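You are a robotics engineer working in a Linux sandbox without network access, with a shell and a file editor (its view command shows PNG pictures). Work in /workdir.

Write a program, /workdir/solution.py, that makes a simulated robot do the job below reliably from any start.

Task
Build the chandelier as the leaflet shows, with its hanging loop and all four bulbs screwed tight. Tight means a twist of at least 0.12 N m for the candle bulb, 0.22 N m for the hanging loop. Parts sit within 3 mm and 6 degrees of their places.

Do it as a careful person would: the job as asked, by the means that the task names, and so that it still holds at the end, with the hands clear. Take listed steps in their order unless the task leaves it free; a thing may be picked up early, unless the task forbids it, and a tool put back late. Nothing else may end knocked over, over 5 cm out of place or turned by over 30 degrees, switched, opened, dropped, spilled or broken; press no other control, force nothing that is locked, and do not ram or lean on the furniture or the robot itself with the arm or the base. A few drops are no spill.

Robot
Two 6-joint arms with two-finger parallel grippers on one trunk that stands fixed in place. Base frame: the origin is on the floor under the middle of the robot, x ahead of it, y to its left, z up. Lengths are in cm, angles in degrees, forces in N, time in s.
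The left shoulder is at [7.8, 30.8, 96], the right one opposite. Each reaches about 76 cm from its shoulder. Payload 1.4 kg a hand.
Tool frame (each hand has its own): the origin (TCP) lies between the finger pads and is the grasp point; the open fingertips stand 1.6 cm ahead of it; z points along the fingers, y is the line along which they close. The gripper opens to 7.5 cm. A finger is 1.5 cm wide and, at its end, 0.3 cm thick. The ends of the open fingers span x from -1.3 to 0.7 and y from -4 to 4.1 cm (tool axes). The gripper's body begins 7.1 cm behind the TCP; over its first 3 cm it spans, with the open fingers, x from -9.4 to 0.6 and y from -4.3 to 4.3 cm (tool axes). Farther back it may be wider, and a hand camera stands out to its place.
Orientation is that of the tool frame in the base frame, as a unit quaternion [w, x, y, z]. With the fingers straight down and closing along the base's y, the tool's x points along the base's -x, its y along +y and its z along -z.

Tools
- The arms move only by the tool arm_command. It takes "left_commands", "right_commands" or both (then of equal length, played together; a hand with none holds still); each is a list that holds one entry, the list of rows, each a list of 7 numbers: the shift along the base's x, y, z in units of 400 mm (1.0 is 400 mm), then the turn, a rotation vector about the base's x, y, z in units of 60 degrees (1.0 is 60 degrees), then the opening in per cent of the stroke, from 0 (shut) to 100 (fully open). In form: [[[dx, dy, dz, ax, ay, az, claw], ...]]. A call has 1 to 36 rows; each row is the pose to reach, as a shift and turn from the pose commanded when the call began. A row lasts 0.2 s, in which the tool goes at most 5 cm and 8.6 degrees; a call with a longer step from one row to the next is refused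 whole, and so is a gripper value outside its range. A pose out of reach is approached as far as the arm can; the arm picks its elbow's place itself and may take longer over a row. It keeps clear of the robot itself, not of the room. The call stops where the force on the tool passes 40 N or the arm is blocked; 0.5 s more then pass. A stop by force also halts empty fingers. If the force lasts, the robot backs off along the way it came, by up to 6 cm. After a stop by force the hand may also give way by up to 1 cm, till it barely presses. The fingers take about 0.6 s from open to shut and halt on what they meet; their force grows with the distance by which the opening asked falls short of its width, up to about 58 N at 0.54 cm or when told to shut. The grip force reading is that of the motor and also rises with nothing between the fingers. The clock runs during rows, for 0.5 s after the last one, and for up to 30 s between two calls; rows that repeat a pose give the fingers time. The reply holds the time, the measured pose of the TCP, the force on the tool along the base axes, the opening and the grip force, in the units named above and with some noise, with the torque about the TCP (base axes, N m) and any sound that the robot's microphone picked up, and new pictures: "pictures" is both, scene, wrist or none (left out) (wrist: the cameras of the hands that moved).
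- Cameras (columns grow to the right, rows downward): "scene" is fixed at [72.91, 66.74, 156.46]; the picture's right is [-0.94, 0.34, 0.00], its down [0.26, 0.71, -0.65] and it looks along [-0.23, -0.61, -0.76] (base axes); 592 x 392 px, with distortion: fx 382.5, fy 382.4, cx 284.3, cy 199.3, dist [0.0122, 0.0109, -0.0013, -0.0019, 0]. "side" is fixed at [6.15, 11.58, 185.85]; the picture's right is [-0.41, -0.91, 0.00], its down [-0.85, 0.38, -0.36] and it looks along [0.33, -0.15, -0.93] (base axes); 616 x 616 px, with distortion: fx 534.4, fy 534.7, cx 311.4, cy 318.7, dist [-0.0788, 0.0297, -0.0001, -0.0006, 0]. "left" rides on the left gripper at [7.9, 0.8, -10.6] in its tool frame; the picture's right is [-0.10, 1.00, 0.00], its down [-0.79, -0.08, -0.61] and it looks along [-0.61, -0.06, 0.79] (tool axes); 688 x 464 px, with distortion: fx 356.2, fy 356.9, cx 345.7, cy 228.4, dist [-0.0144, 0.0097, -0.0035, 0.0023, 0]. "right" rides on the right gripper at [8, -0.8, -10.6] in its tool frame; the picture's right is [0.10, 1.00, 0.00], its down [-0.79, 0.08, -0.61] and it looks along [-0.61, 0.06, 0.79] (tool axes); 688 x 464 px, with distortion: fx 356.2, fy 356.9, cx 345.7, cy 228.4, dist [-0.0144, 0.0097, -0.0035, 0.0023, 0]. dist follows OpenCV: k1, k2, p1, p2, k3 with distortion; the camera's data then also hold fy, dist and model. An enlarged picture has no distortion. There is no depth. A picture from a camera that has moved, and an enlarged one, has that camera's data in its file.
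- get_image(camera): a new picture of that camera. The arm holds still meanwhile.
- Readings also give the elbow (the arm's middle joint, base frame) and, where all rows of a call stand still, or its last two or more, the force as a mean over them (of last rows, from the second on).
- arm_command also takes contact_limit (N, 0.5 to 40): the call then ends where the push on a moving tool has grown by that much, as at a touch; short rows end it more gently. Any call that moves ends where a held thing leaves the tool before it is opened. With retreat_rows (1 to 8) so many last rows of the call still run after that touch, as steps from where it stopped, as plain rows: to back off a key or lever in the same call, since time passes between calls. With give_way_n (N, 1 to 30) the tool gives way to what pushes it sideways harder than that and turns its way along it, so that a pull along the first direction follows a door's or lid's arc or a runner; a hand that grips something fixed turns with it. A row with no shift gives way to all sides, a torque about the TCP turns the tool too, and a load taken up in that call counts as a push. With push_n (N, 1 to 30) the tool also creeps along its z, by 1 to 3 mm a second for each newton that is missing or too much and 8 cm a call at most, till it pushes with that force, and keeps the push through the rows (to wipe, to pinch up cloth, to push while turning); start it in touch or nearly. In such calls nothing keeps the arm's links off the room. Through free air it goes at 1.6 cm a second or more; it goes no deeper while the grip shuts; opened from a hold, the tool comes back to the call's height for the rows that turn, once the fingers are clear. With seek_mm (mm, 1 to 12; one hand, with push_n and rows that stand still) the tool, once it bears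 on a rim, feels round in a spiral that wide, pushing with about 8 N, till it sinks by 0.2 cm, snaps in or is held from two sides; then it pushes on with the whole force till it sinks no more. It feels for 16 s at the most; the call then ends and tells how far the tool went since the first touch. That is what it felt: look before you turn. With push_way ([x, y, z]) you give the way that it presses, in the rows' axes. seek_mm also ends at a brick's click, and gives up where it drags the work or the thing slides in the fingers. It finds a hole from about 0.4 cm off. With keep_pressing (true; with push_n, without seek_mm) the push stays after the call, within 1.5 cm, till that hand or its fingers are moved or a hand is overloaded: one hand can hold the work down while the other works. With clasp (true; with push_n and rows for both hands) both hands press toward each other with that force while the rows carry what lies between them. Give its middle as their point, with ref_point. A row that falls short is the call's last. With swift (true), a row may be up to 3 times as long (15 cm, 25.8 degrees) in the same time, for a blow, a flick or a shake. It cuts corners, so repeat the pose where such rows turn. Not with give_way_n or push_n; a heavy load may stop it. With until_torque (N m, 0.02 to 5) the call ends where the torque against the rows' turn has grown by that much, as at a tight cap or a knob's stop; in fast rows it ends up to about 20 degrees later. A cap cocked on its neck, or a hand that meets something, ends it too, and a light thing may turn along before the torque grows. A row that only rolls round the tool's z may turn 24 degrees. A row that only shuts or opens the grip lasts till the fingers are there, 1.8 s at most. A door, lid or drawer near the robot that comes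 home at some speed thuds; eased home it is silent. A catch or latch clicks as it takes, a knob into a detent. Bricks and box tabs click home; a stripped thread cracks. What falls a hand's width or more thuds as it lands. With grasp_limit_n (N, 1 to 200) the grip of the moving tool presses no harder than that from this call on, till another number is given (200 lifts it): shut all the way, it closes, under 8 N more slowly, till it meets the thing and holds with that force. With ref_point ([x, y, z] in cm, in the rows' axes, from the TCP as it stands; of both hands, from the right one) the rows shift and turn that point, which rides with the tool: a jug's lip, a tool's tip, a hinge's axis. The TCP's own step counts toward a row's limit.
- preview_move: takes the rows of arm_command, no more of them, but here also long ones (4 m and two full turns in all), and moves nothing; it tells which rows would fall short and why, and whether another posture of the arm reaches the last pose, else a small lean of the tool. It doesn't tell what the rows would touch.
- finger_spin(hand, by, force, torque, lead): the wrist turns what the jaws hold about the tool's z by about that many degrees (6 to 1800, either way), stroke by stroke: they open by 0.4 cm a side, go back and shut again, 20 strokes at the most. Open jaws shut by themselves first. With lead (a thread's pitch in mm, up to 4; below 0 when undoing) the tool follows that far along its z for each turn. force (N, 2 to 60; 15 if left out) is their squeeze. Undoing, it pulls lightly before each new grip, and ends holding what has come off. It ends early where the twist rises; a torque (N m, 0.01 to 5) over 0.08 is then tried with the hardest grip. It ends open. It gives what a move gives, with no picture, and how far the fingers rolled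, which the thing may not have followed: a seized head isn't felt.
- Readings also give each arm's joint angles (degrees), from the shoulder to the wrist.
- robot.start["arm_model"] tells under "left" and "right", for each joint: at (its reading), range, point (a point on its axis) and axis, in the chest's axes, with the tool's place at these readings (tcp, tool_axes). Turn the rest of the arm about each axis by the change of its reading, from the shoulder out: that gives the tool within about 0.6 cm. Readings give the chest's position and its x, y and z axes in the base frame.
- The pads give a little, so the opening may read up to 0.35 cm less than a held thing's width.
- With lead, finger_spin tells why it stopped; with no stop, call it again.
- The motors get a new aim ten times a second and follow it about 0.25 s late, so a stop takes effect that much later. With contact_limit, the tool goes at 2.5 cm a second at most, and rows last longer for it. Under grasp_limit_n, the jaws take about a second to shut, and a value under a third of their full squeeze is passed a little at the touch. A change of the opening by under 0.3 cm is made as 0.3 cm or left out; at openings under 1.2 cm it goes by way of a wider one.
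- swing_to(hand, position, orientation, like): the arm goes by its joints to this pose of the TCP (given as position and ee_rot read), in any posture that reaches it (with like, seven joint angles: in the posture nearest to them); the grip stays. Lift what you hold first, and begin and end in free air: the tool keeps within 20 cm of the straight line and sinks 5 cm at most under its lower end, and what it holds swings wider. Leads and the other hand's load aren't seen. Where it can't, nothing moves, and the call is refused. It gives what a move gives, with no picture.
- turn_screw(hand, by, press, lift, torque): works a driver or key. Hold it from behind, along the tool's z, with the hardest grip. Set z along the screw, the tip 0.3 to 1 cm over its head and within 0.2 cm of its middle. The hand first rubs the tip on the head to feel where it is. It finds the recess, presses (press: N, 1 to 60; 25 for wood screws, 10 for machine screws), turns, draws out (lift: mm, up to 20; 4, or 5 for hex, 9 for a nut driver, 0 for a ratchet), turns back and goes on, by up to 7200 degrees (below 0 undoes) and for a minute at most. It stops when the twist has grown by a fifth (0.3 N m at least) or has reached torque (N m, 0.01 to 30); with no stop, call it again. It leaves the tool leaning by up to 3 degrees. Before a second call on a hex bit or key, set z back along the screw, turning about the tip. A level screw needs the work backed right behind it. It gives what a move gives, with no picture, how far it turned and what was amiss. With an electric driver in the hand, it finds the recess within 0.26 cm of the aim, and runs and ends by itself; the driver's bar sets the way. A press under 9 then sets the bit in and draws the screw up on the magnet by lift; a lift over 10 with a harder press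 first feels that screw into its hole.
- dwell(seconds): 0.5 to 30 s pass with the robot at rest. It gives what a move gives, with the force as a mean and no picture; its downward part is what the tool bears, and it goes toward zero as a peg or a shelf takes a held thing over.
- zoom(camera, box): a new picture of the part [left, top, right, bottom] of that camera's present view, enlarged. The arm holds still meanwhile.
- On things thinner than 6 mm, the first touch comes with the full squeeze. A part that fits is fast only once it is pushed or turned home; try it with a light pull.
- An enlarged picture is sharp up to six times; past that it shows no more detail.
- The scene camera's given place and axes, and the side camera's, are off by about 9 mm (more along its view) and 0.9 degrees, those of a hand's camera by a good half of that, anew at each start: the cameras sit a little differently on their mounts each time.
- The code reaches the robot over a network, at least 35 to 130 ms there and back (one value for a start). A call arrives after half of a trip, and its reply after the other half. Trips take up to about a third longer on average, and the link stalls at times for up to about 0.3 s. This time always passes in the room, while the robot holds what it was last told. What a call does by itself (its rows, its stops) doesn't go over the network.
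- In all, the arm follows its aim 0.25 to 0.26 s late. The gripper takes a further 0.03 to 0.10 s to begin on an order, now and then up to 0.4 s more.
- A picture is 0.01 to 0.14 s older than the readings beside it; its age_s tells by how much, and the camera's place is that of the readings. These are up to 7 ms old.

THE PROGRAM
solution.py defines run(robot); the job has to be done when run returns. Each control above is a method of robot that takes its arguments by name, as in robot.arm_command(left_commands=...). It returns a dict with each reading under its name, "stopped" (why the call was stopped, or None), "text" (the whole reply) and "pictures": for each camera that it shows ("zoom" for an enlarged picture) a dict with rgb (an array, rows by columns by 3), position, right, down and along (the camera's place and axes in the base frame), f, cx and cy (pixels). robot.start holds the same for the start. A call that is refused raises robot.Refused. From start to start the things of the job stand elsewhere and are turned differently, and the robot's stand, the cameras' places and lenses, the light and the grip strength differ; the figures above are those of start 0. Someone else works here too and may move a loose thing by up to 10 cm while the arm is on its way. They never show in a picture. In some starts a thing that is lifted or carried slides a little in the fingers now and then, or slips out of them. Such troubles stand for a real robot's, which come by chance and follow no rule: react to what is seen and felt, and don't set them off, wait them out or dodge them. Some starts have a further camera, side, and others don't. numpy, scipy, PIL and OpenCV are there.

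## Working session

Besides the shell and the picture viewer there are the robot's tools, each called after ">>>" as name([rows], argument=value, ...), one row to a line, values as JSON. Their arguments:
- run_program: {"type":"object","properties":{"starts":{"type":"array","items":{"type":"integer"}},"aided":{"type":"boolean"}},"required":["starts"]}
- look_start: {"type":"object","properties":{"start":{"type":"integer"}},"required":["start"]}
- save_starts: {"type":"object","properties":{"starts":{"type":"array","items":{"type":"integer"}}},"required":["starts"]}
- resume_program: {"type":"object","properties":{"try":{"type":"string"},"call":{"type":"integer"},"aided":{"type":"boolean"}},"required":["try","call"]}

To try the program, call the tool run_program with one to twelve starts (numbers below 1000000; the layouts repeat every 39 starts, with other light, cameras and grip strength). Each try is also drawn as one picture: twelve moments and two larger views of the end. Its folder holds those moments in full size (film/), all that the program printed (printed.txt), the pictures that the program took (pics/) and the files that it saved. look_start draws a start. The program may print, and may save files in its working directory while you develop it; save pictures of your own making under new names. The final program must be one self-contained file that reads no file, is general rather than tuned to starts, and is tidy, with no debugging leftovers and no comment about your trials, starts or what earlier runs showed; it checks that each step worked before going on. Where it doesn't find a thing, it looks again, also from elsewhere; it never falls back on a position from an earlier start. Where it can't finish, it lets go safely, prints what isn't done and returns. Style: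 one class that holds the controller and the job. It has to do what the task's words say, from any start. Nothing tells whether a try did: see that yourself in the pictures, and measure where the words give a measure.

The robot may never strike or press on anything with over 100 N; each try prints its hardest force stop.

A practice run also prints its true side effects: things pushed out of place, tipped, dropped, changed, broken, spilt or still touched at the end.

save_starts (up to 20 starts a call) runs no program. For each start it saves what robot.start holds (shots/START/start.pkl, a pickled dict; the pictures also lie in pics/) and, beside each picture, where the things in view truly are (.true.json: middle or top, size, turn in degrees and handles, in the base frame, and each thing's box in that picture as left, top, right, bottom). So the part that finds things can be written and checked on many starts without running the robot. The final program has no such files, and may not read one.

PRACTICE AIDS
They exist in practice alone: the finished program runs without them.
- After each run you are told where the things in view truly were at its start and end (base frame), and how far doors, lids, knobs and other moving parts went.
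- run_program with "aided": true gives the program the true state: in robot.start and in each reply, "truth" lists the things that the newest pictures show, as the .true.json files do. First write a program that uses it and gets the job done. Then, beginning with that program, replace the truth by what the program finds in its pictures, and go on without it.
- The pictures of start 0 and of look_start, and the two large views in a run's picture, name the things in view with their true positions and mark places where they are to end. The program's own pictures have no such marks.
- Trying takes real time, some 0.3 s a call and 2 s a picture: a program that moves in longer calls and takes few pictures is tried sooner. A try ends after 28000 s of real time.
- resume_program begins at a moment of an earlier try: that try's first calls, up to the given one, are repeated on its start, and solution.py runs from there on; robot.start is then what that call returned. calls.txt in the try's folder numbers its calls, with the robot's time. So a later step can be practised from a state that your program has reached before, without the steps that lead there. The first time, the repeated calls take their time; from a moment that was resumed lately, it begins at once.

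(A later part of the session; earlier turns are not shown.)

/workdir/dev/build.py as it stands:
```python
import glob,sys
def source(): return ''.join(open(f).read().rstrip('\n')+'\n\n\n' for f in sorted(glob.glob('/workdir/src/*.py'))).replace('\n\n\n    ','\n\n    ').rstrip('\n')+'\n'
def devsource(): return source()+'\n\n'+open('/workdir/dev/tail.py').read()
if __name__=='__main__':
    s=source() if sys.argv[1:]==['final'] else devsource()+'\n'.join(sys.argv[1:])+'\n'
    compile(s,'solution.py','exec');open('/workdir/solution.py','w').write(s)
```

```bash
cd /workdir; cat src/e_parts.py src/f_map.py
```

```text
# ---------------------------------------------------------------- the kit

TABLE = 74.0
ON_TABLE = (1.0, 1.0, 0.01, 0.02, 0.02, 10.0)
IN_HAND = (0.3, 0.1, 0.3, 1.5, 6.0, 2.0)
HUB_TOP, STEM_TOP, SLOT_AT = 3.56, 18.4, 3.0
TUBE_AT, TUBE_TOP, TENON_FOOT = 9.6, 12.2, 1.5
RACK_TOP, RACK_PITCH, BLOCK_TOP, BLOCK_HOLE_AT = 0.6, 5.2, 1.9, 3.2
PIN = 1.39
# A thread: the twist (N m) that it needs, its pitch, the turns (degrees) that take it home, and the squeeze (N) for it.
LOOP_THREAD = Record(twist=0.22, pitch=0.18, home=1440, squeeze=40)
BULB_THREAD = Record(twist=0.12, pitch=0.26, home=1080, squeeze=28)
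RACK_PLACES = [pose([0, (k - 1.5) * RACK_PITCH, RACK_TOP]) for k in range(4)]
BLOCK_HOLES = [pose(turn(Z * 90 * k) @ (X + Y) * BLOCK_HOLE_AT) for k in range(4)]


def lying(along, height, dip, roll=0.0):
    """The rest of a part on its side: the point along its axis lies at this height and the axis dips toward x."""
    return pose(height * Z, turn(Y * (90 + dip)) @ turn(Z * roll)) @ pose(-along * Z)


def upturned(height):
    return pose(height * Z, turn(X * 180))


def kind(name, count, shape, rests, period=0, grips=(), squeeze=40, weight=0.0, tip=(0, 0, 0), peg=False, fallen=(),
         tone=(0.0, 9.0), yaws=None, wide=0.0):
    """A sort of thing. It looks the same when turned about its z by the period, or by any angle if that is 0.

    It is found in one of its rests, or in a fallen one after a mishap. A grip is the point on an upright axis
    where the pads meet it, how far ahead of the TCP that lies, and its width there. Squeeze and weight are in N.
    The tip is the middle of the face that meets its seat first: the end of a peg, or else the mouth of a bore.
    The tone bounds its lightness as a share of the table's, and the yaws how it may be turned.
    It is given as wide if it is wider above its grip.
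    """
    return Record(name=name, count=count, shape=shape, rests=rests, period=period, grips=grips, squeeze=squeeze,
                  weight=weight, tip=np.array(tip, float), peg=peg, fallen=list(fallen), tone=tone, yaws=yaws,
                  wide=wide, grasps=None)


def hub_shape():
    corners = [(SLOT_AT + 1.03 * a, 0.63 * b, HUB_TOP) for a, b in ((-1, -1), (1, -1), (1, 1), (-1, 1))]
    slot = [line(corners[k - 1], corners[k], Z, 8 if k % 2 else 5) for k in range(4)]
    return union(lathe([(0, 0), (5.17, 0), (5.17, HUB_TOP), (0, HUB_TOP)], [1, 2]),
                 lathe([(0, HUB_TOP), (0.49, HUB_TOP), (0.49, STEM_TOP - 1.2), (0.49, STEM_TOP - 0.6), (0.49, STEM_TOP),
                        (0, STEM_TOP)], []), marks(ring(0.49, STEM_TOP, 20)),
                 *[marks(*slot, frame=pose(axes=turn(Z * 90 * k))) for k in range(4)])


def arm_shape():
    tube = pose(TUBE_AT * X)
    profile = [(0, 0), (0.88, 0), (0.88, 5.17), (1.35, 5.17), (1.35, 5.57), (0.88, 5.57), (0.88, TUBE_TOP),
               (0.62, TUBE_TOP), (0.62, 10.9), (0, 10.9)]
    return union(lathe(profile, [1, 3, 4, 5, 6, 7], tube), marks(ring(0.88, 10.6), frame=tube),
                 box((-0.95, -0.575, 3.65), (TUBE_AT, 0.575, 4.75)), box((-1.0, -0.57, TENON_FOOT), (1.0, 0.57, 3.65)))


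def loop_shape():
    angles = np.radians(np.arange(15, 360, 30))
    return union(lathe([(0.55, 0), (1.36, 0), (1.36, 2.0), (0, 2.0), (0, 1.3), (0.55, 1.3)], [0, 1, 2]),
                 lathe(np.c_[1.68 + 0.37 * np.cos(angles), 0.37 * np.sin(angles)], [], pose(3.58 * Z, turn(X * 90))))


def block_shape():
    hole = ring(0.67, BLOCK_TOP)
    hole[:, 6:9] = Z
    return union(box((-5.5, -5.5, 0), (5.5, 5.5, BLOCK_TOP)), *[marks(hole, frame=place) for place in BLOCK_HOLES])


def rack_shape():
    pockets = [hull(list(itertools.product((-1.8, 1.8), (y - 1.4, y + 1.4), (0, 3.0))))
               for y in (np.arange(4) - 1.5) * RACK_PITCH]
    return union(box((-2.5, -10.3, 0), (10.8, 10.3, RACK_TOP)), *pockets)


def round_shape(profile, creases):
    return union(lathe(profile, creases))


STANDING = [np.eye(4)]
HUB = kind("hub", 1, hub_shape(), STANDING, 90, [((0, 0, z), 0.0, 0.98) for z in (13.5, 16.0, 9.0)], 200)
ARM = kind("arm", 4, arm_shape(), [pose(RACK_TOP * Z - 5 * X)], 360,
           [((TUBE_AT, 0, 10.2), 0.0, 1.76), ((TUBE_AT, 0, 11.0), 0.3, 1.76)], 200, 1.3, TENON_FOOT * Z, True,
           [lying(5.4, 1.1, 0.0, roll) for roll in (90, -90)])
COVER = kind("hub cover", 1,
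             round_shape([(0.57, 0), (4.39, 0), (4.39, 0.39), (1.6, 1.3), (1.6, 3.0), (0.57, 3.0)], [1, 2, 3, 4, 5]),
             STANDING, 0, [((0, 0, 2.4), 0.7, 3.2)], weight=1.0)
COLUMN = kind("oak column", 1,
              round_shape([(0.57, 0), (1.21, 0), (1.74, 1.46), (2.0, 2.92), (1.61, 5.36), (1.2, 7.8), (0.57, 7.8)],
                          [0, 1, 5, 6]),
              STANDING, 0, [((0, 0, 2.92), 0.2, 4.0)], weight=0.4, fallen=[lying(2.92, 2.0, 9.0)])
COLLAR = kind("brass collar", 1, round_shape([(0.57, 0), (1.8, 0), (1.8, 1.09), (0.9, 1.6), (0.57, 1.6)], [0, 1, 2, 4]),
              STANDING, 0, [((0, 0, 0.9), 0.9, 3.6), ((0, 0, 1.1), 1.0, 3.6)], weight=0.4)
LOOP = kind("hanging loop", 1, loop_shape(), [lying(2.5, 1.11, 15.7, 90.0)], 180, [((0, 0, 0.85), 0.5, 2.72)],
            weight=0.4, fallen=STANDING, tone=(0.0, 0.58), wide=4.1)
CUP = kind("candle cup", 4,
           round_shape([(0.97, 0), (2.32, 0), (2.65, 0.75), (2.65, 1.7), (2.34, 1.7), (2.34, 1.2), (0.97, 1.2)],
                       [0, 1, 3, 4, 5, 6]),
           STANDING, 0, [((0, 0, 1.3), 0.7, 5.3)], weight=0.4)
SLEEVE = kind("candle sleeve", 4, round_shape([(0.97, 0), (1.25, 0), (1.25, 5.2), (0.97, 5.2)], [0, 1, 2, 3]),
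              STANDING, 0, [((0, 0, 3.0), 0.0, 2.5)], 20, 0.1, fallen=[lying(2.6, 1.25, 0.0)])
BULB = kind("candle bulb", 4,
            union(lathe([(0, 0), (0.5, 0), (0.5, PIN), (0.9, PIN), (1.455, 2.78), (1.67, 4.0), (1.62, 5.2), (1.31, 6.5),
                         (0.77, 8.0), (0.15, 9.1), (0, 9.1)], [1, 2, 3]), marks(blunt_ring(0.15, 9.1, 36))),
            [lying(4.5, 1.64, 2.6)], 0, [((0, 0, 4.4), 0.4, 3.34), ((0, 0, 4.4), 0.9, 3.34)], 42, 0.25, peg=True,
            tone=(0.7, 9.0))
BLOCK = kind("bulb block", 1, block_shape(), STANDING, 90)
RACK = kind("rack", 1, rack_shape(), STANDING, 360)
FULL_RACK = kind("rack of arms", 1, union(RACK.shape, *[moved(ARM.shape, place) for place in RACK_PLACES]),
                 [pose(-5 * X)], 360)
LEAFLET = kind("leaflet", 1, union(box((0, -21.1, 0), (0.3, 21.1, 31.4), 1.5)), [pose(0.2 * Z, turn(Y * 30))], 360,
               yaws=(-16, 16))
AT_START = (HUB, FULL_RACK, COVER, COLUMN, COLLAR, LOOP, CUP, SLEEVE, BULB, BLOCK)


def seat(sort, base, frame, mouth, drops=(), thread=None):
    """A part's place in the frame of its base, which is the hub or the part on another seat.

    The part first meets the base when it is higher by the mouth. It is let go at one of the drops above its place,
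    or where its thread begins."""
    return Record(kind=sort, base=base, frame=frame, mouth=mouth, drops=drops or (mouth - 0.5,), thread=thread,
                  part=None, effort=0.0, tries=0, turned=0.0, done=False)


def leaflet_steps():
    """The seats in the leaflet's order, step by step."""
    def on_stem(sort, height, *more):
        return [seat(sort, None, pose(height * Z), STEM_TOP - height, *more)]

    def on_tubes(sort, height, *more):
        return [seat(sort, arm, pose([TUBE_AT, 0, height]), TUBE_TOP - height, *more) for arm in arms]

    arms = [seat(ARM, None, pose(axes=turn(Z * 90 * k)) @ pose(SLOT_AT * X), HUB_TOP - TENON_FOOT, (0.0,)) for k in range(4)]
    return [arms, on_stem(COVER, 4.75, (0.8, 2.6, 4.4)), on_stem(COLUMN, 7.75, (0.5, 2.2)), on_stem(COLLAR, 15.55, (0.4,)),
            on_stem(LOOP, 17.15, (), LOOP_THREAD), on_tubes(CUP, 5.57, (0.5, 1.8)), on_tubes(SLEEVE, 6.77, (0.5, 1.8)),
            on_tubes(BULB, TUBE_TOP - 1.36, (), BULB_THREAD)]


def thing(sort, frame, holder=None):
    """A thing of a kind: loose, standing in a holder, or on a seat of the chandelier."""
    return Record(kind=sort, shape=sort.shape, frame=frame, holder=holder, seat=None, rating=0.0, sightings=0.0)


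def middle_of(item):
    return carry(item.frame, item.shape.middle)


def overlap(one, other):
    """How deep two things lie in each other; below zero, about how far they are apart."""
    apart = length(middle_of(one) - middle_of(other))
    if apart > one.shape.radius + other.shape.radius + FIELD_REACH or one.holder is other or other.holder is one:
        return -FIELD_REACH
    room = [distance_to(b.shape, carry(inverse(b.frame) @ a.frame, np.vstack([a.shape.skin, a.shape.middle]))).min()
            for a, b in ((one, other), (other, one))]
    return -min(*room, apart - 2.0)


def is_upright(frame):
    return abs(frame[2, 2]) > 0.95


def is_round(sort, frame):
    """Whether turning the thing about the vertical changes nothing."""
    return not sort.period and is_upright(frame)


# ---------------------------------------------------------------- the hands

MOUNT = {"left": pose([7.952, 0.755, -10.654], turn([-28.4, -31.38, 91.76])),
         "right": pose([7.961, -0.774, -10.623], turn([-30.57, -27.7, 81.11]))}


def hand_shape(opening):
    """What the hand hides from its own camera."""
    finger = np.array([(-0.8, 0, 1.7), (0.9, 0, 1.7), (0.9, 0.7, 1.7), (-0.8, 0.7, 1.7), (0.9, 0, -7), (0.9, 3.3, -7),
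                       (-9.5, 0, -5.3), (-9.5, 3, -5.3), (0.9, 1.2, -1.3)]) + (opening / 2 - 0.15) * Y
    return union(hull(finger), hull(finger * (1, -1, 1)), hull(list(itertools.product((-9.6, 0.8), (-7, 7), (-6.3, -12)))))


# ---------------------------------------------------------------- finding things

SLACK = np.array([0.05, 0.05, 0.05, 0.08, 0.08, 0.08])
TILE = 16.0


def camera_pose(hand, joints, errors, play):
    return true_tool(hand, joints, errors, play) @ nudge(MOUNT[hand], errors[15:])


def camera_slopes(view, errors):
    """The camera's pose for a view by the arm's errors, and how it changes with each of them."""
    frame = camera_pose(view.hand, view.joints, errors, view.play)
    changed = [camera_pose(view.hand, view.joints, errors + 1e-3 * step, view.play) for step in np.eye(len(errors))]
    turns = np.array(changed)[:, :3, :3] @ frame[:3, :3].T
    shifts = np.array(changed)[:, :3, 3] - frame[:3, 3]
    return frame, np.c_[shifts, np.degrees(turns[:, (2, 0, 1), (1, 2, 0)])].T / 1e-3


def block_view(view, things):
    """Tell a view what may hide things from it."""
    view.blockers = [Record(shape=hand_shape(view.opening), frame=view.frame @ inverse(view.mount))] + list(things)


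def register(view, things, covariance):
    """Move a view's camera, as far as its covariance allows, till the known things lie on their edges."""
    block_view(view, things)
    drawings = [(item, outline(view, item.shape, item.frame, item)) for item in things]
    if sum(len(drawn.pixels) for _, drawn in drawings) < 30:
        return
    points = np.vstack([carry(item.frame, drawn.points) for item, drawn in drawings])
    drawn = Record(pixels=project(view, points)[0], across=np.vstack([drawn.across for _, drawn in drawings]))
    start, prior = view.frame, np.linalg.inv(covariance)

    def pull_toward(offset, weight):
        lever = -leverage(view, points, drawn.across, view.frame[:3, 3])
        weighted = lever.T * weight
        step = np.linalg.solve(prior + weighted @ lever, weighted @ offset - prior @ gap(view.frame, start))
        view.frame = nudge(view.frame, step)
        drawn.pixels = project(view, points)[0]

    lever = leverage(view, points, drawn.across, start[:3, 3])
    reach = np.clip(4 * np.sqrt(((lever @ covariance) * lever).sum(1).mean()), 14, 90)
    shrink, centre, choices = 3 if reach > 30 else 2, drawn.pixels.mean(0), []
    for angle in np.arange(-int(reach / 18), int(reach / 18) + 1) * 1.6:
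        spin = turn(Z * angle)[:2, :2]
        turned = Record(pixels=(drawn.pixels - centre) @ spin.T + centre, across=drawn.across @ spin.T)
        shift, score = slide(view, turned, reach, shrink)
        choices.append((score, turned.pixels + shift))
    target = max(choices, key=lambda choice: choice[0])[1]
    for _ in range(2):
        pull_toward(((target - drawn.pixels) * drawn.across).sum(1), 5 / len(points))
    for pixels in (9, 7, 6, 5, 4, 4, 3, 3, 2, 2):
        offset, weight = snap(view, drawn, pixels)
        pull_toward(offset, weight / pixels ** 2)


def trace(view, things, play=0):
    """Note in a view where it shows the edges of the things, and how well; each may be off by play pixels."""
    block_view(view, things)
    view.traces = []
    for item in things:
        drawn = outline(view, item.shape, item.frame, item)
        if drawn.share > 0.15 and len(drawn.pixels) >= 12 and drawn.scale > 4.5:
            if play:
                drawn.pixels += slide(view, drawn, play, 1)[0]
            offset, weight = snap(view, drawn, 2.5)
            view.traces.append(Record(item=item, points=drawn.points, across=drawn.across, weight=weight,
                                      lines=(drawn.pixels * drawn.across).sum(1) + offset,
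                                      support=support(view, drawn), share=drawn.share * min(1, drawn.scale / 9)))


def rate(views, things):
    """Rate each thing by the support that it has over the views."""
    for item in things:
        traces = [(t.support, t.share) for view in views for t in view.traces if t.item is item]
        supports, shares = np.reshape(traces, (-1, 2)).T
        item.sightings = shares.sum()
        item.rating = supports @ shares / (shares.sum() + 0.05)


def adjust(views, things, errors, rounds=3):
    """Bring the arms' errors, the views' cameras and the things' places into agreement with the traced edges.

    Returns the covariance of each arm's errors."""
    count = len(ERROR_MEAN)
    arms = {hand: np.arange(count) + count * k for k, hand in enumerate(SIDE)}
    places = {id(item): 2 * count + 6 * len(views) + 3 * k + np.arange(3) for k, item in enumerate(things)}
    size = 2 * count + 6 * len(views) + 3 * len(things)
    for later in range(rounds):
        stiffness, pull = np.eye(size) * 1e-2, np.zeros(size)

        def add(index, lever, weight, miss):
            stiffness[np.ix_(index, index)] += (lever.T * weight) @ lever
            pull[index] += (lever.T * weight) @ miss

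        for hand, index in arms.items():
            add(index, np.eye(count), ERROR_SPREAD ** -2, ERROR_MEAN - errors[hand])
        for k, view in enumerate(views):
            camera = 2 * count + 6 * k + np.arange(6)
            expected, slopes = camera_slopes(view, errors[view.hand])
            miss = gap(view.frame, expected)
            doubt = 1 + np.mean((miss / SLACK) ** 2) / 4 * (later > 0)
            add(np.r_[arms[view.hand], camera], np.c_[slopes, -np.eye(6)], SLACK ** -2 / doubt, miss)
            for t in view.traces:
                if id(t.item) in places and t.support > 0.15:
                    points = carry(t.item.frame, t.points)
                    miss = t.lines - (project(view, points)[0] * t.across).sum(1)
                    own = leverage(view, points, t.across, t.item.frame[:3, 3])[:, (0, 1, 5)]
                    own[:, 2] *= not is_round(t.item.kind, t.item.frame)
                    weight = t.weight * min(1, 40 / len(points)) / (1 + (miss / 1.5) ** 2)
                    lever = np.c_[-leverage(view, points, t.across, view.frame[:3, 3]), own]
                    add(np.r_[camera, places[id(t.item)]], lever, weight, miss)
        step = np.linalg.solve(stiffness, pull)
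        for hand, index in arms.items():
            errors[hand] = errors[hand] + step[index]
        for k, view in enumerate(views):
            view.frame = nudge(view.frame, step[2 * count + 6 * k:][:6])
        for item in things:
            x, y, yaw = step[places[id(item)]]
            item.frame = nudge(item.frame, np.array([x, y, 0, 0, 0, yaw]))
    held = np.linalg.inv(stiffness[:size - 3 * len(things), :size - 3 * len(things)])
    return {hand: held[np.ix_(index, index)] for hand, index in arms.items()}


def open_field(view):
    """A view's edges at about five pixels a cm, without those on or next to its blockers."""
    shrink = 2 if view.frame[2, 3] > TABLE + 26 else 3
    field = edge_field(view, shrink)
    v, u = np.mgrid[0:view.size[1]:6, 0:view.size[0]:6] + 2.5
    rays = np.c_[(np.c_[u.ravel(), v.ravel()] - view.centre) / view.f, np.ones(u.size)]
    free = in_sight(view, carry(view.frame, rays * 150), border=-6).reshape(u.shape).astype(np.float32)
    free = cv2.resize(cv2.erode(free, np.ones((3, 3))), None, fx=6 / shrink, fy=6 / shrink)
    return field * free[:field.shape[0], :field.shape[1], None], shrink


def wood_share(view, points):
    """The share of the points in a view's picture that lie on the table's colour."""
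    pixels = project(view, points[in_sight(view, points)])[0]
    return sample(wood(view), pixels[None] / 4).mean() if len(pixels) > 3 else 0.0


def looks_right(view, item):
    """Whether a thing has the table around it and the lightness of its kind, or is too hidden to tell."""
    drawn = outline(view, item.shape, item.frame, item)
    if drawn.share < 0.4:
        return True
    around = ring(item.shape.radius + 2, 0, 24)[:, :3] + np.r_[middle_of(item)[:2], TABLE]
    light = tones(view)[..., 0]
    table = np.median(light[2::4, 2::4][wood(view)[:light.shape[0] // 4, :light.shape[1] // 4] > 0.5])
    inside = np.median(sample(light, (drawn.pixels - 0.3 * drawn.scale * drawn.across)[None]))
    return wood_share(view, around) > 0.25 and item.kind.tone[0] < inside / table < item.kind.tone[1]


def guesses(views, things, wanted, centres, least):
    """Likely poses for the wanted (kind, rest) pairs in the tiles around the centres, where no known thing is."""
    fields = [open_field(view) for view in views]
    busy = [cv2.GaussianBlur(field[..., 0], (0, 0), 6) for field, _ in fields]
    grid = np.c_[np.mgrid[-TILE / 2:TILE / 2:0.5, -TILE / 2:TILE / 2:0.5].reshape(2, -1).T, np.zeros(int(2 * TILE) ** 2)]
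    found = []
    for centre in centres:
        centre = np.r_[centre[:2], TABLE]
        useful, worth = [], np.zeros(len(grid), bool)
        for view, (field, shrink), edges in zip(views, fields, busy):
            ray = centre - view.frame[:3, 3]
            pixels = project(view, centre + grid + 1.5 * Z)[0][None]
            lively = sample(edges, pixels / shrink, cv2.BORDER_CONSTANT)[0] > 0.06
            on_wood = sample(wood(view), pixels / 4, cv2.BORDER_CONSTANT).mean()
            if length(ray) < 66 and -ray[2] > 0.5 * length(ray) and lively.any() and on_wood > 0.1:
                useful.append((on_wood / length(ray), view, field, shrink))
                worth |= lively
        useful = sorted(useful, key=lambda entry: -entry[0])[:4]
        worth &= (clearances((centre + grid + Z)[:, None], np.zeros(1), things) > 0.9).all(1)
        for sort, rest in wanted if worth.any() else ():
            span = sort.yaws or (0, sort.period if is_upright(rest) else 360)
            yaws = [0] if is_round(sort, rest) else np.arange(*span, min(15, 45 / sort.shape.radius))
            frames = [pose(centre, turn(Z * yaw)) @ rest for yaw in yaws]
            scores = []
            for frame in frames:
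                value, sight = sum(np.array(evidence(*entry[1:], sort.shape, frame, grid[worth])) for entry in useful)
                scores.append(value / (sight + 0.3) * (sight > 0.45))
            scores, shifts = np.array(scores), grid[worth]
            for _ in range(3):
                turned, shifted = np.unravel_index(scores.argmax(), scores.shape)
                if scores[turned, shifted] > least:
                    found.append(thing(sort, pose(shifts[shifted]) @ frames[turned]))
                    found[-1].rating = scores[turned, shifted]
                    scores[:, np.linalg.norm(shifts - shifts[shifted], axis=1) < 2.5] = 0
    return found


def views_of(views, item, count=4):
    """The nearest views that show a thing."""
    good = [view for view in views if in_sight(view, carry(item.frame, item.shape.skin[::3]), item).mean() > 0.3]
    return sorted(good, key=lambda view: length(view.frame[:3, 3] - middle_of(item)))[:count]


def polish(views, item, spread=ON_TABLE, play=0.0):
    """Fit a thing closely. It is also tried turned and, if it lies on its side, shifted and end for end."""
    frames = [item.frame]
    if item.kind is HUB and rating_of(views, item.shape, item.frame, item)[1] > 0.5:
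        frames += [spun(item.frame, middle_of(item), angle) for angle in (-36, -24, -12, 12, 24, 36)]
    if item.kind is FULL_RACK:
        frames += [item.frame @ pose(Y * shift) for shift in (-RACK_PITCH, RACK_PITCH)]
    if not is_upright(item.frame) and item.kind.yaws is None:
        along = unit(item.frame[:3, 2] * (1, 1, 0))
        frames += [pose(along * shift) @ spun(item.frame, middle_of(item), angle)
                   for angle, shift in ((-12, 0), (12, 0), (0, -0.8), (0, 0.8), (180, -0.4), (180, 0.4))]
    item.frame, item.rating, item.sightings = best_fit(views, item.shape, frames, spread, COARSE + FINE[3:6], item, play=play)


def discover(views, things, wanted, centres, least):
    """Things of the wanted (kind, rest) pairs that the views show besides the known ones, the best first."""
    for view in views:
        block_view(view, things)
    rough = sorted(guesses(views, things, wanted, centres, 0.45 * least), key=lambda item: -item.rating)
    if any(sort is BULB for sort, _ in wanted):
        rough += [thing(BULB, raised(block.frame @ hole, BLOCK_TOP - PIN), block)
                  for block in things if block.kind is BLOCK for hole in BLOCK_HOLES]
    if any(sort is ARM for sort, _ in wanted):
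        rough += [thing(ARM, rack.frame @ place, rack) for rack in things if rack.kind is RACK for place in RACK_PLACES]
    found = []
    for item in rough:
        good = views_of(views, item)
        if good and (item.holder or sum(other.kind is item.kind for other, _ in found) < item.kind.count + 2):
            item.frame, item.rating, item.sightings = best_fit(good, item.shape, [item.frame], ON_TABLE, COARSE)
            if item.rating * min(1, item.sightings / 0.8) > 0.75 * least:
                polish(good, item)
            if item.rating * min(1, item.sightings / 0.8) > least and looks_right(good[0], item):
                found.append((item, good))
    kept = []
    for item, good in sorted(found, key=lambda entry: -entry[0].rating * entry[0].shape.radius ** 0.2):
        for view in good:
            block_view(view, list(things) + kept)
        apart = all(overlap(item, other) < 0.35 for other in list(things) + kept)
        if apart and rating_of(good, item.shape, item.frame)[1] > 0.65 * item.sightings:
            kept.append(item)
    return kept


def wood_votes(views, points):
    """For a grid of points: 1 where the views show wood, -1 where they show something else, 0 where unseen."""
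    votes = np.zeros(points.shape[:2])
    for view in views:
        seen = in_sight(view, points.reshape(-1, 3)).reshape(votes.shape)
        votes += seen * (2 * sample(wood(view), project(view, points)[0] / 4 - 0.375) - 1)
    return np.clip(votes, -1, 1)


def table_bounds(views):
    """The near edge and the two ends of the table."""
    xs, ys = np.arange(8.0, 56.0), np.arange(-90.0, 90.0)
    votes = wood_votes(views, np.dstack([*np.meshgrid(xs, ys, indexing="ij"), np.full((len(xs), len(ys)), TABLE)])) - 0.05
    along = np.cumsum(votes[xs > 30].sum(0))
    right, left = along[ys < 0].argmin(), (ys < 0).sum() + along[ys >= 0].argmax()
    near = np.cumsum(votes[:, right:left].sum(1)).argmin()
    return Record(near=xs[near] + 0.5, right=ys[right] + 0.5, left=ys[left] + 0.5, top=TABLE)


def find_leaflet(views, things):
    """The leaflet, if it shows. Its edges give its plane, and the wood beside it gives its two ends."""
    centres = [(x, y) for x in (58, 58 + TILE) for y in np.arange(-1.5, 2) * TILE]
    found = discover(views, things, [(LEAFLET, LEAFLET.rests[0])], centres, 0.2)[:1]
    for leaflet in found:
        for view in views:
            block_view(view, things)
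        shifts = np.arange(-45, 45.1, 0.5)
        votes = wood_votes(views, carry(leaflet.frame, [[(0, y, z) for y in shifts] for z in (1, 2, 3)])).sum(0)
        leaflet.frame = leaflet.frame @ pose(Y * shifts[np.convolve(votes, np.ones(4 * 21 + 1), "same").argmin()])
        polish(views_of(views, leaflet), leaflet, play=0.8)
    return found
```

```bash
cd /workdir/dev; cat lg.sh; cat rp.py; ls ../runs | tail -15; cat tail.py 2>/dev/null | head -120; ls
```

```text
#!/bin/bash
# lg.sh run from to [all]
awk -v a=$2 -v b=$3 '$1>=a && $1<=b' /workdir/runs/$1/log.txt | grep -v -e ' comb \[hub, arm\]' -e '-> comb True' -e '-> sight_held' -e ' mount $' -e '-> mount False' | if [ -z "$4" ]; then grep -v '^ *[0-9]* *[0-9.]* *\. '; else cat; fi | sed -E 's/ +/ /g; s/\[ /[/g; s/ \]/]/g; s/([ [-])0\./\1./g' | cut -c1-${W:-190}
"replay helpers: from rp import *; b=at('024_start2',97); b.look(...) etc."
import sys,glob,pickle,os,json
from build import devsource
exec(devsource())
class Replay:
    class Refused(Exception): pass
    def __init__(s,run,n):
        s.start=pickle.load(open('/workdir/shots/0/start.pkl','rb'));s.rep={};s.n=n
        p=f'/workdir/runs/{run}/replies.pkl'
        if os.path.exists(p):
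            with open(p,'rb') as f:
                try:
                    while True: k,c,r=pickle.load(f);s.rep[k]=(c,r)
                except EOFError: pass
    def get(s,k):
        c,r=s.rep[k];return c,{**r,'pictures':{a:{**p,'rgb':cv2.imdecode(p['rgb'],1)} for a,p in r['pictures'].items()}}
    def __getattr__(s,name):
        def f(**k):
            s.n+=1
            if s.n not in s.rep: raise EOFError('end of record')
            c,r=s.get(s.n)
            if c!=name: raise EOFError(f'diverged at {s.n}: {name} for {c}')
            return r
        return f
def at(run,n,log=True):
    fs=sorted(f for f in glob.glob(f'/workdir/runs/{run}/state_[0-9]*.pkl') if int(os.path.basename(f)[6:10])<=n and 'screw' not in f) if n!='end' else [f'/workdir/runs/{run}/state_end.pkl']
    st=Un(open(fs[-1],'rb')).load();r=Replay(run,st.get('n',0));b=Dev(r);b.state.update(st.pop('state'));vars(b).update(st);b.depth=0;patch(b)
    b.logf=sys.stdout if log else open('/dev/null','w');CUR[0]=b;os.makedirs('/tmp/rp',exist_ok=True);os.chdir('/tmp/rp');return b
def picture(path):
    j=json.load(open(path[:-4]+'.json'));j['rgb']=cv2.imread(path)[:,:,::-1].copy();return j
027_start48
028_start42
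029_start10
030_start20
030_start21
030_start22
030_start23
030_start24
030_start25
030_start26
030_start27
030_start28
030_start29
030_start30
030_start31
# ---- development tail
import pickle,time,os,traceback,functools,sys
np.set_printoptions(precision=2,suppress=True,linewidth=200)
KINDS={k:v for k,v in list(globals().items()) if isinstance(v,Record) and hasattr(v,'rests')}
class Pk(pickle.Pickler):
    def persistent_id(s,o):
        if isinstance(o,Record):
            for k,v in KINDS.items():
                if o is v: return ('k',k)
                if o is v.shape: return ('s',k)
class Un(pickle.Unpickler):
    def persistent_load(s,p): return KINDS[p[1]] if p[0]=='k' else KINDS[p[1]].shape
def patch(b):
    for old,new in zip(sum(b.steps,[]),sum(leaflet_steps(),[])): old.thread=new.thread
def dump_state(b,f):
    for a in b.arms.values(): a.lens.rgb=None;a.lens.maps={}
    Pk(open(f,'wb')).dump({k:v for k,v in vars(b).items() if k not in('robot','logf','state','last_view','prev_views')}|{'state':{k:v for k,v in b.state.items() if k not in('pictures','arm_model','truth')}})
def overlay(view,things):
    im=view.rgb[:,:,::-1].copy();block_view(view,things)
    for t in things:
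        d=outline(view,t.shape,t.frame,t)
        for p in d.pixels: cv2.circle(im,tuple(np.round(p*16).astype(int)),13,(0,255,0),-1,cv2.LINE_AA,4)
    return im
def short(x):
    if isinstance(x,Record):
        if hasattr(x,'rests'): return x.name
        if hasattr(x,'rating'): return f'{x.kind.name.split()[-1]}@{middle_of(x)}'
        if hasattr(x,'mouth'): return f'seat:{x.kind.name.split()[-1]}{round(heading((x.base or x).frame[:3,0]))}'
        if hasattr(x,'rgb'): return 'view'
        return '{'+' '.join(f'{k}={short(v)}' for k,v in vars(x).items() if k not in('lane',))+'}'
    if isinstance(x,np.ndarray) and x.shape==(4,4): return f'<{x[:3,3]} tilt {np.degrees(np.arccos(min(1,abs(x[2,2])))):.0f} yaw {heading(x[:3,0]):.0f}>'
    if isinstance(x,(float,np.floating)): return f'{x:.2f}'
    if isinstance(x,(list,tuple)): return '['+', '.join(short(y) for y in x[:4])+(']' if len(x)<5 else '...]')
    return str(x).replace('\n',' ')[:80]
class Dev(Builder):
    n=0;depth=0;last_view=None
    quiet=0;record=False
    def log(s,*a):
        if s.quiet: return
        s.logf.write(f'{s.n:4d} {s.state["t"]:6.1f} '+' '*s.depth+' '.join(str(x) for x in a)+'\n');s.logf.flush()
    def call(s,control,**k):
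        r=super().call(control,**k);s.n+=1
        if s.record:
            with open('replies.pkl','ab') as f: pickle.dump((s.n,control,{**{a:b for a,b in r.items() if a!='truth'},'pictures':{c:{**p,'rgb':cv2.imencode('.png',p['rgb'],[cv2.IMWRITE_PNG_COMPRESSION,1])[1]} for c,p in (r.get('pictures') or {}).items()}}),f)
        more=[l for l in r['text'].split('\n') if l.strip() and 'stops so far' not in l and not l.strip().startswith(('left','right','chest','t:','pictures'))] if control not in('zoom','get_image') else []
        if more or r.get('stopped'): s.log('!',r.get('stopped'),*more)
        return r
    def look(s,*a,**k):
        v=super().look(*a,**k);v.n=s.n;s.last_view=v;s.prev_views=(getattr(s,'prev_views',[])+[v])[-2:];return v
    def follow(s,hand,path,force=None,*a,**k):
        try: return super().follow(hand,path,force,*a,**k)
        finally:
            arm=s.arms[hand];e=gap(s.read(hand),links(hand,np.array(path)[-1])[3])
            s.log('.',hand[0],len(path),s.tool(hand)[:3,3],'miss',e,'' if force is None else f'F{np.reshape(force,(-1,3))[-1]}',np.array(s.state[hand+'_force']).round(0),f'op {s.state[hand+"_opening"]}',*(['tip',carry(arm.item.frame,arm.item.kind.tip)-getattr(s,'mouth',np.zeros(3))] if arm.item else []))
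    def tip_from(s,hand,frame):
        r=super().tip_from(hand,frame);s.log('tip',r);return r
    def tipped(s,hand,frame,lean,shift):
        s.mouth=carry(frame,s.arms[hand].item.kind.tip);return super().tipped(hand,frame,lean,shift)
def wrap_(name,save=False,pic=False,args=True):
    inner=getattr(Dev,name)
    def f(s,*a,**k):
        if save: dump_state(s,f'state_{s.n:04d}_{name}.pkl')
        t0=time.process_time()
        if not name.startswith(('choose','in_the','grip','twist','sight','height','aim')): s.log(name,*[short(x) for x in a if args])
        s.depth+=1;s.quiet+=name=='choose_site';held={h:x.held for h,x in s.arms.items()};r='EXC'
        try:
            r=inner(s,*a,**k);return r
        except Setback as e: r='SETBACK '+str(e);raise
        finally:
            s.depth-=1;s.quiet-=name=='choose_site';dt=time.process_time()-t0;extra=[]
            if name=='sight_held': extra=[gap(s.arms[a[0]].held,held[a[0]])]
            if name=='sight_loose': extra=[short(a[1]),round(a[1].rating,2)]
            if r is not None or extra: s.log('->',name,short(r),*extra,f'cpu {dt:.1f}' if dt>0.5 else '')
            if pic and s.last_view is not None: cv2.imwrite(f'v{s.last_view.n:04d}_{name}.jpg',np.hstack([cv2.resize(overlay(v,s.things),(688,464)) for v in (s.prev_views if name=='aim_at' else [s.last_view])]))
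    setattr(Dev,name,f)
_best_fit=best_fit;CUR=[None]
def best_fit(views,shape,frames,*a,**k):
    r=_best_fit(views,shape,frames,*a,**k)
    if CUR[0] and sys._getframe(1).f_code.co_name not in('polish','discover'): CUR[0].log('fit',sys._getframe(1).f_code.co_name,f'{r[1]:.2f} share {r[2]:.2f}',gap(r[0],frames[0]))
    return r
for _n in('survey','mount','make_room','screw'):
    if hasattr(Dev,_n): wrap_(_n,save=True,args=_n!='mount')
for _n in('choose','choose_spot','choose_strokes','choose_slide','choose_site','choose_lookout','find_seats','in_the_way','take','insert','set_down','slide_hub','feel_in','feel_socket','rake','choose_rake','comb','find_chandelier','twist','grip','sight_held','finish','inspect','rock','lower'):
    if hasattr(Dev,_n): wrap_(_n,args=_n in('comb',))
for _n in('sight_loose','aim_at','height_of'): wrap_(_n,pic=True,args=False)
def run(robot):
    if robot.start['t']>1: robot.start['pictures']=pickle.load(open('/workdir/shots/0/start.pkl','rb'))['pictures']
    Dev.record=True;b=Dev(robot);b.logf=open('log.txt','w');CUR[0]=b
    if os.path.exists('/workdir/dev/resume.txt') and robot.start['t']>1:
        st=min((Un(open(f,'rb')).load() for f in open('/workdir/dev/resume.txt').read().split()),key=lambda st:abs(st['state']['t']-robot.start['t']));st.pop('state');vars(b).update(st);b.depth=0;patch(b)
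    import builtins;globals()['print']=lambda *a:(b.log('PRINT',*a),builtins.print(*a))
    try: b.build()
    except BaseException: b.log(traceback.format_exc());traceback.print_exc(limit=-2)
    dump_state(b,'state_end.pkl');print('calls',b.n,'cpu',round(time.process_time()),'MB',__import__('resource').getrusage(0).ru_maxrss//1024,'seated',sum(bool(p.part) for st in b.steps for p in st))
_persist=Dev.recover
def _rec(s):
    if s.setbacks>4: raise RuntimeError('dev abort')
    _persist(s)
Dev.recover=_rec
CAL.pkl
P.json
P2.json
__pycache__
base.py
bl.sh
bs.py
build.py
cal1.pkl
cal1.py
cal1b.pkl
cal2.py
cal3.py
cal4.py
col1.py
d1.py
e1.py
e10.py
e11.py
e12.py
e13.py
e14.py
e2.py
e3.py
e4.py
e5.py
e6.py
e7.py
e8.py
e9.py
ease.py
ed.py
fr1.py
h1.py
h2.py
h3.py
hb.py
hb2.py
k1.py
k2.py
kin0.py
lag1.py
lag10.py
lag2.py
lag3.py
lag4.py
lag5.py
lag6.py
lag7.py
lag8.py
lag9.py
lg.sh
lib.py
m1.png
m1.py
m2.png
m2.py
m3.py
meas1.pkl
meas1.py
mock.py
mont.py
plot.py
rp.py
rs.sh
s1.py
sd1.py
shapes0.py
st.py
survey.pkl
sv.py
sw.py
t1.py
t2.py
t3.py
t4.py
t5.py
t6.py
t7.py
t8.py
tail.py
tq.py
truth.py
tz.py
v1.py
v2.py
v3.py
v4.py
vis.py
x1.py
```

```bash
cd /workdir/dev; cat ../runs/030_start23/printed.txt | tail -30; grep -n "PRINT" ../runs/030_start23/log.txt; W=200 ./lg.sh 030_start23 150 260 | head -150
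```

```text
Setback: the hub cover does not go onto its seat.
Setback: the hub cover does not go onto its seat.
Setback: the hub cover does not go onto its seat.
Setback: the hub cover does not go onto its seat.
Setback: the hub cover does not go onto its seat.
Traceback (most recent call last):
  File "solution.py", line 2291, in persist
    self.recover()
    ~~~~~~~~~~~~^^
  File "solution.py", line 2420, in _rec
    if s.setbacks>4: raise RuntimeError('dev abort')
                     ^^^^^^^^^^^^^^^^^^^^^^^^^^^^^^^
RuntimeError: dev abort
calls 527 cpu 160 MB 364 seated 4
466: 259  513.2 PRINT Setback: the hub cover does not go onto its seat.
594: 325  615.2 PRINT Setback: the hub cover does not go onto its seat.
722: 391  716.2 PRINT Setback: the hub cover does not go onto its seat.
845: 453  814.0 PRINT Setback: the hub cover does not go onto its seat.
985: 527  932.8 PRINT Setback: the hub cover does not go onto its seat.
1001: 527  932.8 PRINT calls 527 cpu 160 MB 364 seated 4
 152 341.1 -> grip 1.67 
 152 341.1 rock
 152 341.1 tip [. . -2.46]
 154 347.4 insert
 155 354.2 feel_in
 157 354.2 fit sight_held .74 share 1.57 [-.06 .01 -.11 .03 -.04 .07]
 157 354.2 fit sight_base .74 share .95 [.11 -.01 .02 -.34 -.06 .8]
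 157 354.2 -> aim_at <[36.56 2.4 74.03] tilt 0 yaw -135> cpu .6
 160 356.5 fit sight_held .72 share 1.59 [-. -.01 .01 .03 .02 .02]
 160 356.5 fit sight_base .72 share .95 [-.07 -.02 .12 -.41 -.1 .17]
 160 356.5 -> aim_at <[36.53 2.39 74.12] tilt 0 yaw -135> cpu .6
 162 360.5 tip [-.3 -.09 .15]
 164 363.5 tip [-.08 -.06 -.49]
 165 367.3 tip [-.16 -.17 -1.01]
 165 367.3 -> feel_in <[36.37 2.22 74.12] tilt 0 yaw -135> cpu 1.6
 165 367.3 lower
 165 367.3 tip [. . 1.05]
 165 367.3 rock
 165 367.3 tip [. . 1.05]
 166 371.9 tip [.01 .11 -.08]
 166 371.9 tip [.01 .11 -.08]
 166 371.9 -> lower True 
 168 373.8 -> grip 2.99 
 169 375.6 finish
 169 375.6 inspect
 170 375.6 fit sight_base .69 share .58 [.02 -.1 .01 -.34 -.08 -.22]
 170 375.6 fit height_of .71 share .92 [-.05 .04 -.1 -.32 .16 -.16]
 170 375.6 -> height_of -.10 
 170 375.6 -> inspect -.10 
 170 375.6 mount
 170 375.6 -> choose {cost=0.08 item=arm@[33.6 31.5 80.7] seat=seat:arm90 hand=left grasp=<[9.6 . 10.2] tilt 0 yaw 90> opening=4.16 drop=0.00 yaw=0.00} 
 170 375.6 take
 172 380.4 -> sight_loose True arm@[33.64 31.49 80.66] .73 
 175 385.0 -> grip 1.67 
 176 387.2 insert
 177 390.5 feel_in
 179 390.5 fit sight_held .70 share 1.57 [-.15 -.07 -.3 .42 -.52 -.]
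 179 390.5 fit sight_base .68 share .80 [.14 -.04 .03 -.16 -.18 -.46]
 179 390.5 -> aim_at <[36.68 6.57 74.] tilt 0 yaw 135> 
 182 392.9 fit sight_held .68 share 1.59 [.01 . -.03 -.02 -.03 -.]
 182 392.9 fit sight_base .67 share .79 [.02 -.05 .03 -.12 -.24 .05]
 182 392.9 -> aim_at <[36.68 6.53 74.] tilt 0 yaw 135> 
 184 396.6 tip [-.14 -.08 -.36]
 185 400.4 tip [-.24 -.08 -.96]
 185 400.4 -> feel_in <[36.44 6.45 74.] tilt 0 yaw 135> cpu 1.0
 185 400.4 lower
 185 400.4 tip [. . 1.1]
 185 400.4 rock
 185 400.4 tip [. . 1.1]
 186 404.9 tip [.1 .22 .04]
 186 404.9 tip [.1 .22 .04]
 186 404.9 -> lower True 
 188 407.3 -> grip 2.99 
 189 409.1 finish
 189 409.1 inspect
 190 409.1 fit sight_base .66 share .47 [-.12 .01 .06 -.06 -.11 -.2]
 190 409.1 fit height_of .67 share .93 [. .04 -.02 -.25 -.02 -.25]
 190 409.1 -> height_of -.02 
 190 409.1 -> inspect -.02 cpu .6
 190 409.1 -> mount True cpu 2.1
 190 409.1 mount
 190 409.1 -> choose {cost=2.58 item=cover@[39.17 -41.97 75.5] seat=seat:cover0 hand=right grasp=<[-.37 -.21 2.96] tilt 38 yaw -150> opening=5.60 drop=4.40 yaw=0.00} 
 190 409.1 take
 193 417.5 -> sight_loose True cover@[39.27 -41.92 75.59] .87 
 196 422.5 -> grip 3.19 
 197 424.2 insert
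 198 429.0 feel_in
 200 429.0 fit sight_held .73 share 1.73 [.37 .01 -.33 -.08 -1.78 .12]
 200 429.0 fit sight_base .69 share .34 [-.01 .19 .08 -.02 -.14 .16]
 200 429.0 fit sight_base .69 share .34 [-.01 .19 .08 -.02 -.15 .16]
 200 429.0 -> aim_at <[38.64 4.61 78.83] tilt 0 yaw 45> cpu .8
 203 431.5 fit sight_held .82 share 1.76 [.18 -.01 -.24 -.14 1.53 .19]
 203 431.5 fit sight_base .73 share .33 [-. .09 .1 .19 -.14 .02]
 203 431.5 fit sight_base .73 share .33 [-. .09 .1 .19 -.15 .02]
 203 431.5 -> aim_at <[38.58 4.69 78.85] tilt 0 yaw 45> cpu .9
 205 436.3 tip [.3 -.04 .21]
 207 439.3 tip [.38 -.15 .22]
 209 442.7 tip [-.01 -.3 .16]
 210 446.4 tip [-.15 .13 .21]
 211 447.8 feel_in
 213 447.8 fit sight_held .83 share 1.76 [.01 . -. -.01 .13 .01]
 213 447.8 fit sight_base .71 share .34 [.17 -. .13 .23 -.24 -.06]
 213 447.8 fit sight_base .70 share .34 [.17 -. .13 .22 -.24 -.05]
 213 447.8 -> aim_at <[38.69 4.62 78.88] tilt 0 yaw 45> cpu .9
 216 450.3 fit sight_held .84 share 1.76 [-. . . -.01 -.04 .01]
 216 450.3 fit sight_base .73 share .39 [.02 .06 .08 .06 -.21 .15]
 216 450.3 fit sight_base .73 share .39 [.02 .06 .08 .06 -.21 .15]
 216 450.3 -> aim_at <[38.64 4.62 78.83] tilt 0 yaw 45> cpu .9
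 218 455.0 tip [-.17 .52 .17]
 220 458.1 tip [-.13 .44 .2]
 222 461.1 tip [-.14 .29 .22]
 223 464.9 tip [.31 .32 .2]
 224 466.3 feel_in
 226 466.3 fit sight_held .84 share 1.76 [. -. -. -.01 .08 .02]
 226 466.3 fit sight_base .71 share .31 [-.15 .25 .13 .24 -.21 .19]
 226 466.3 fit sight_base .19 share .31 [-.1 -.14 .08 .11 .08 .11]
 226 466.3 -> aim_at <[38.43 4.83 78.88] tilt 0 yaw 45> cpu .6
 229 468.4 fit sight_held .80 share 1.76 [-. . -. -.01 -.02 .02]
 229 468.4 fit sight_base .72 share .32 [.21 -.08 .08 .25 -.16 -.27]
 229 468.4 fit sight_base .30 share .31 [.11 .08 -.03 -.01 -. -.]
 229 468.4 -> aim_at <[38.58 4.68 78.83] tilt 0 yaw 45> cpu .7
 231 472.6 tip [.26 .06 .21]
 233 475.7 tip [.41 -.06 .2]
 235 478.9 tip [.35 -.22 .23]
 236 482.7 tip [-.09 .55 .17]
 237 484.1 feel_in
 239 484.1 fit sight_held .83 share 1.75 [.01 -. -.01 .01 .18 -.01]
 239 484.1 fit sight_base .72 share .32 [.16 .04 .1 .25 -.25 -.05]
 239 484.1 fit sight_base .71 share .32 [.16 .04 .1 .23 -.24 -.06]
 239 484.1 -> aim_at <[38.68 4.64 78.85] tilt 0 yaw 45> cpu .6
 242 486.4 fit sight_held .79 share 1.75 [-. -. . -.01 -.02 .01]
 242 486.4 fit sight_base .74 share .39 [-.01 .09 .11 .17 -.18 .05]
 242 486.4 fit sight_base .74 share .39 [-.01 .09 .11 .17 -.18 .05]
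 242 486.4 -> aim_at <[38.59 4.66 78.86] tilt 0 yaw 45> cpu .7
 244 490.6 tip [.58 .11 .13]
 246 493.5 tip [.49 .19 .13]
 248 496.8 tip [.5 .34 .14]
 249 500.6 tip [.05 .14 .15]
 250 501.9 feel_in
 252 501.9 fit sight_held .84 share 1.75 [.01 . -. -. .17 .]
 252 501.9 fit sight_base .71 share .33 [.08 .06 .11 .24 -.23 .03]
 252 501.9 fit sight_base .71 share .33 [.08 .06 .11 .24 -.23 .03]
 252 501.9 -> aim_at <[38.61 4.66 78.86] tilt 0 yaw 45> cpu .6
 255 504.1 fit sight_held .83 share 1.75 [-. . -. -.02 -.04 .02]
 255 504.1 fit sight_base .69 share .28 [.06 .09 .13 .25 -.21 -.07]
 255 504.1 fit sight_base .68 share .28 [.05 .09 .12 .25 -.15 -.1]
 255 504.1 -> aim_at <[38.6 4.68 78.88] tilt 0 yaw 45> cpu .6
 257 508.0 tip [.1 -.19 .2]
 258 511.8 tip [.11 .69 .2]
 259 513.2 -> insert SETBACK the hub cover does not go onto its seat cpu 8.6
 259 513.2 -> mount SETBACK the hub cover does not go onto its seat cpu 9.0
 259 513.2 PRINT Setback: the hub cover does not go onto its seat.
 260 514.0 -> grip 3.15 
 260 514.0 set_down
```

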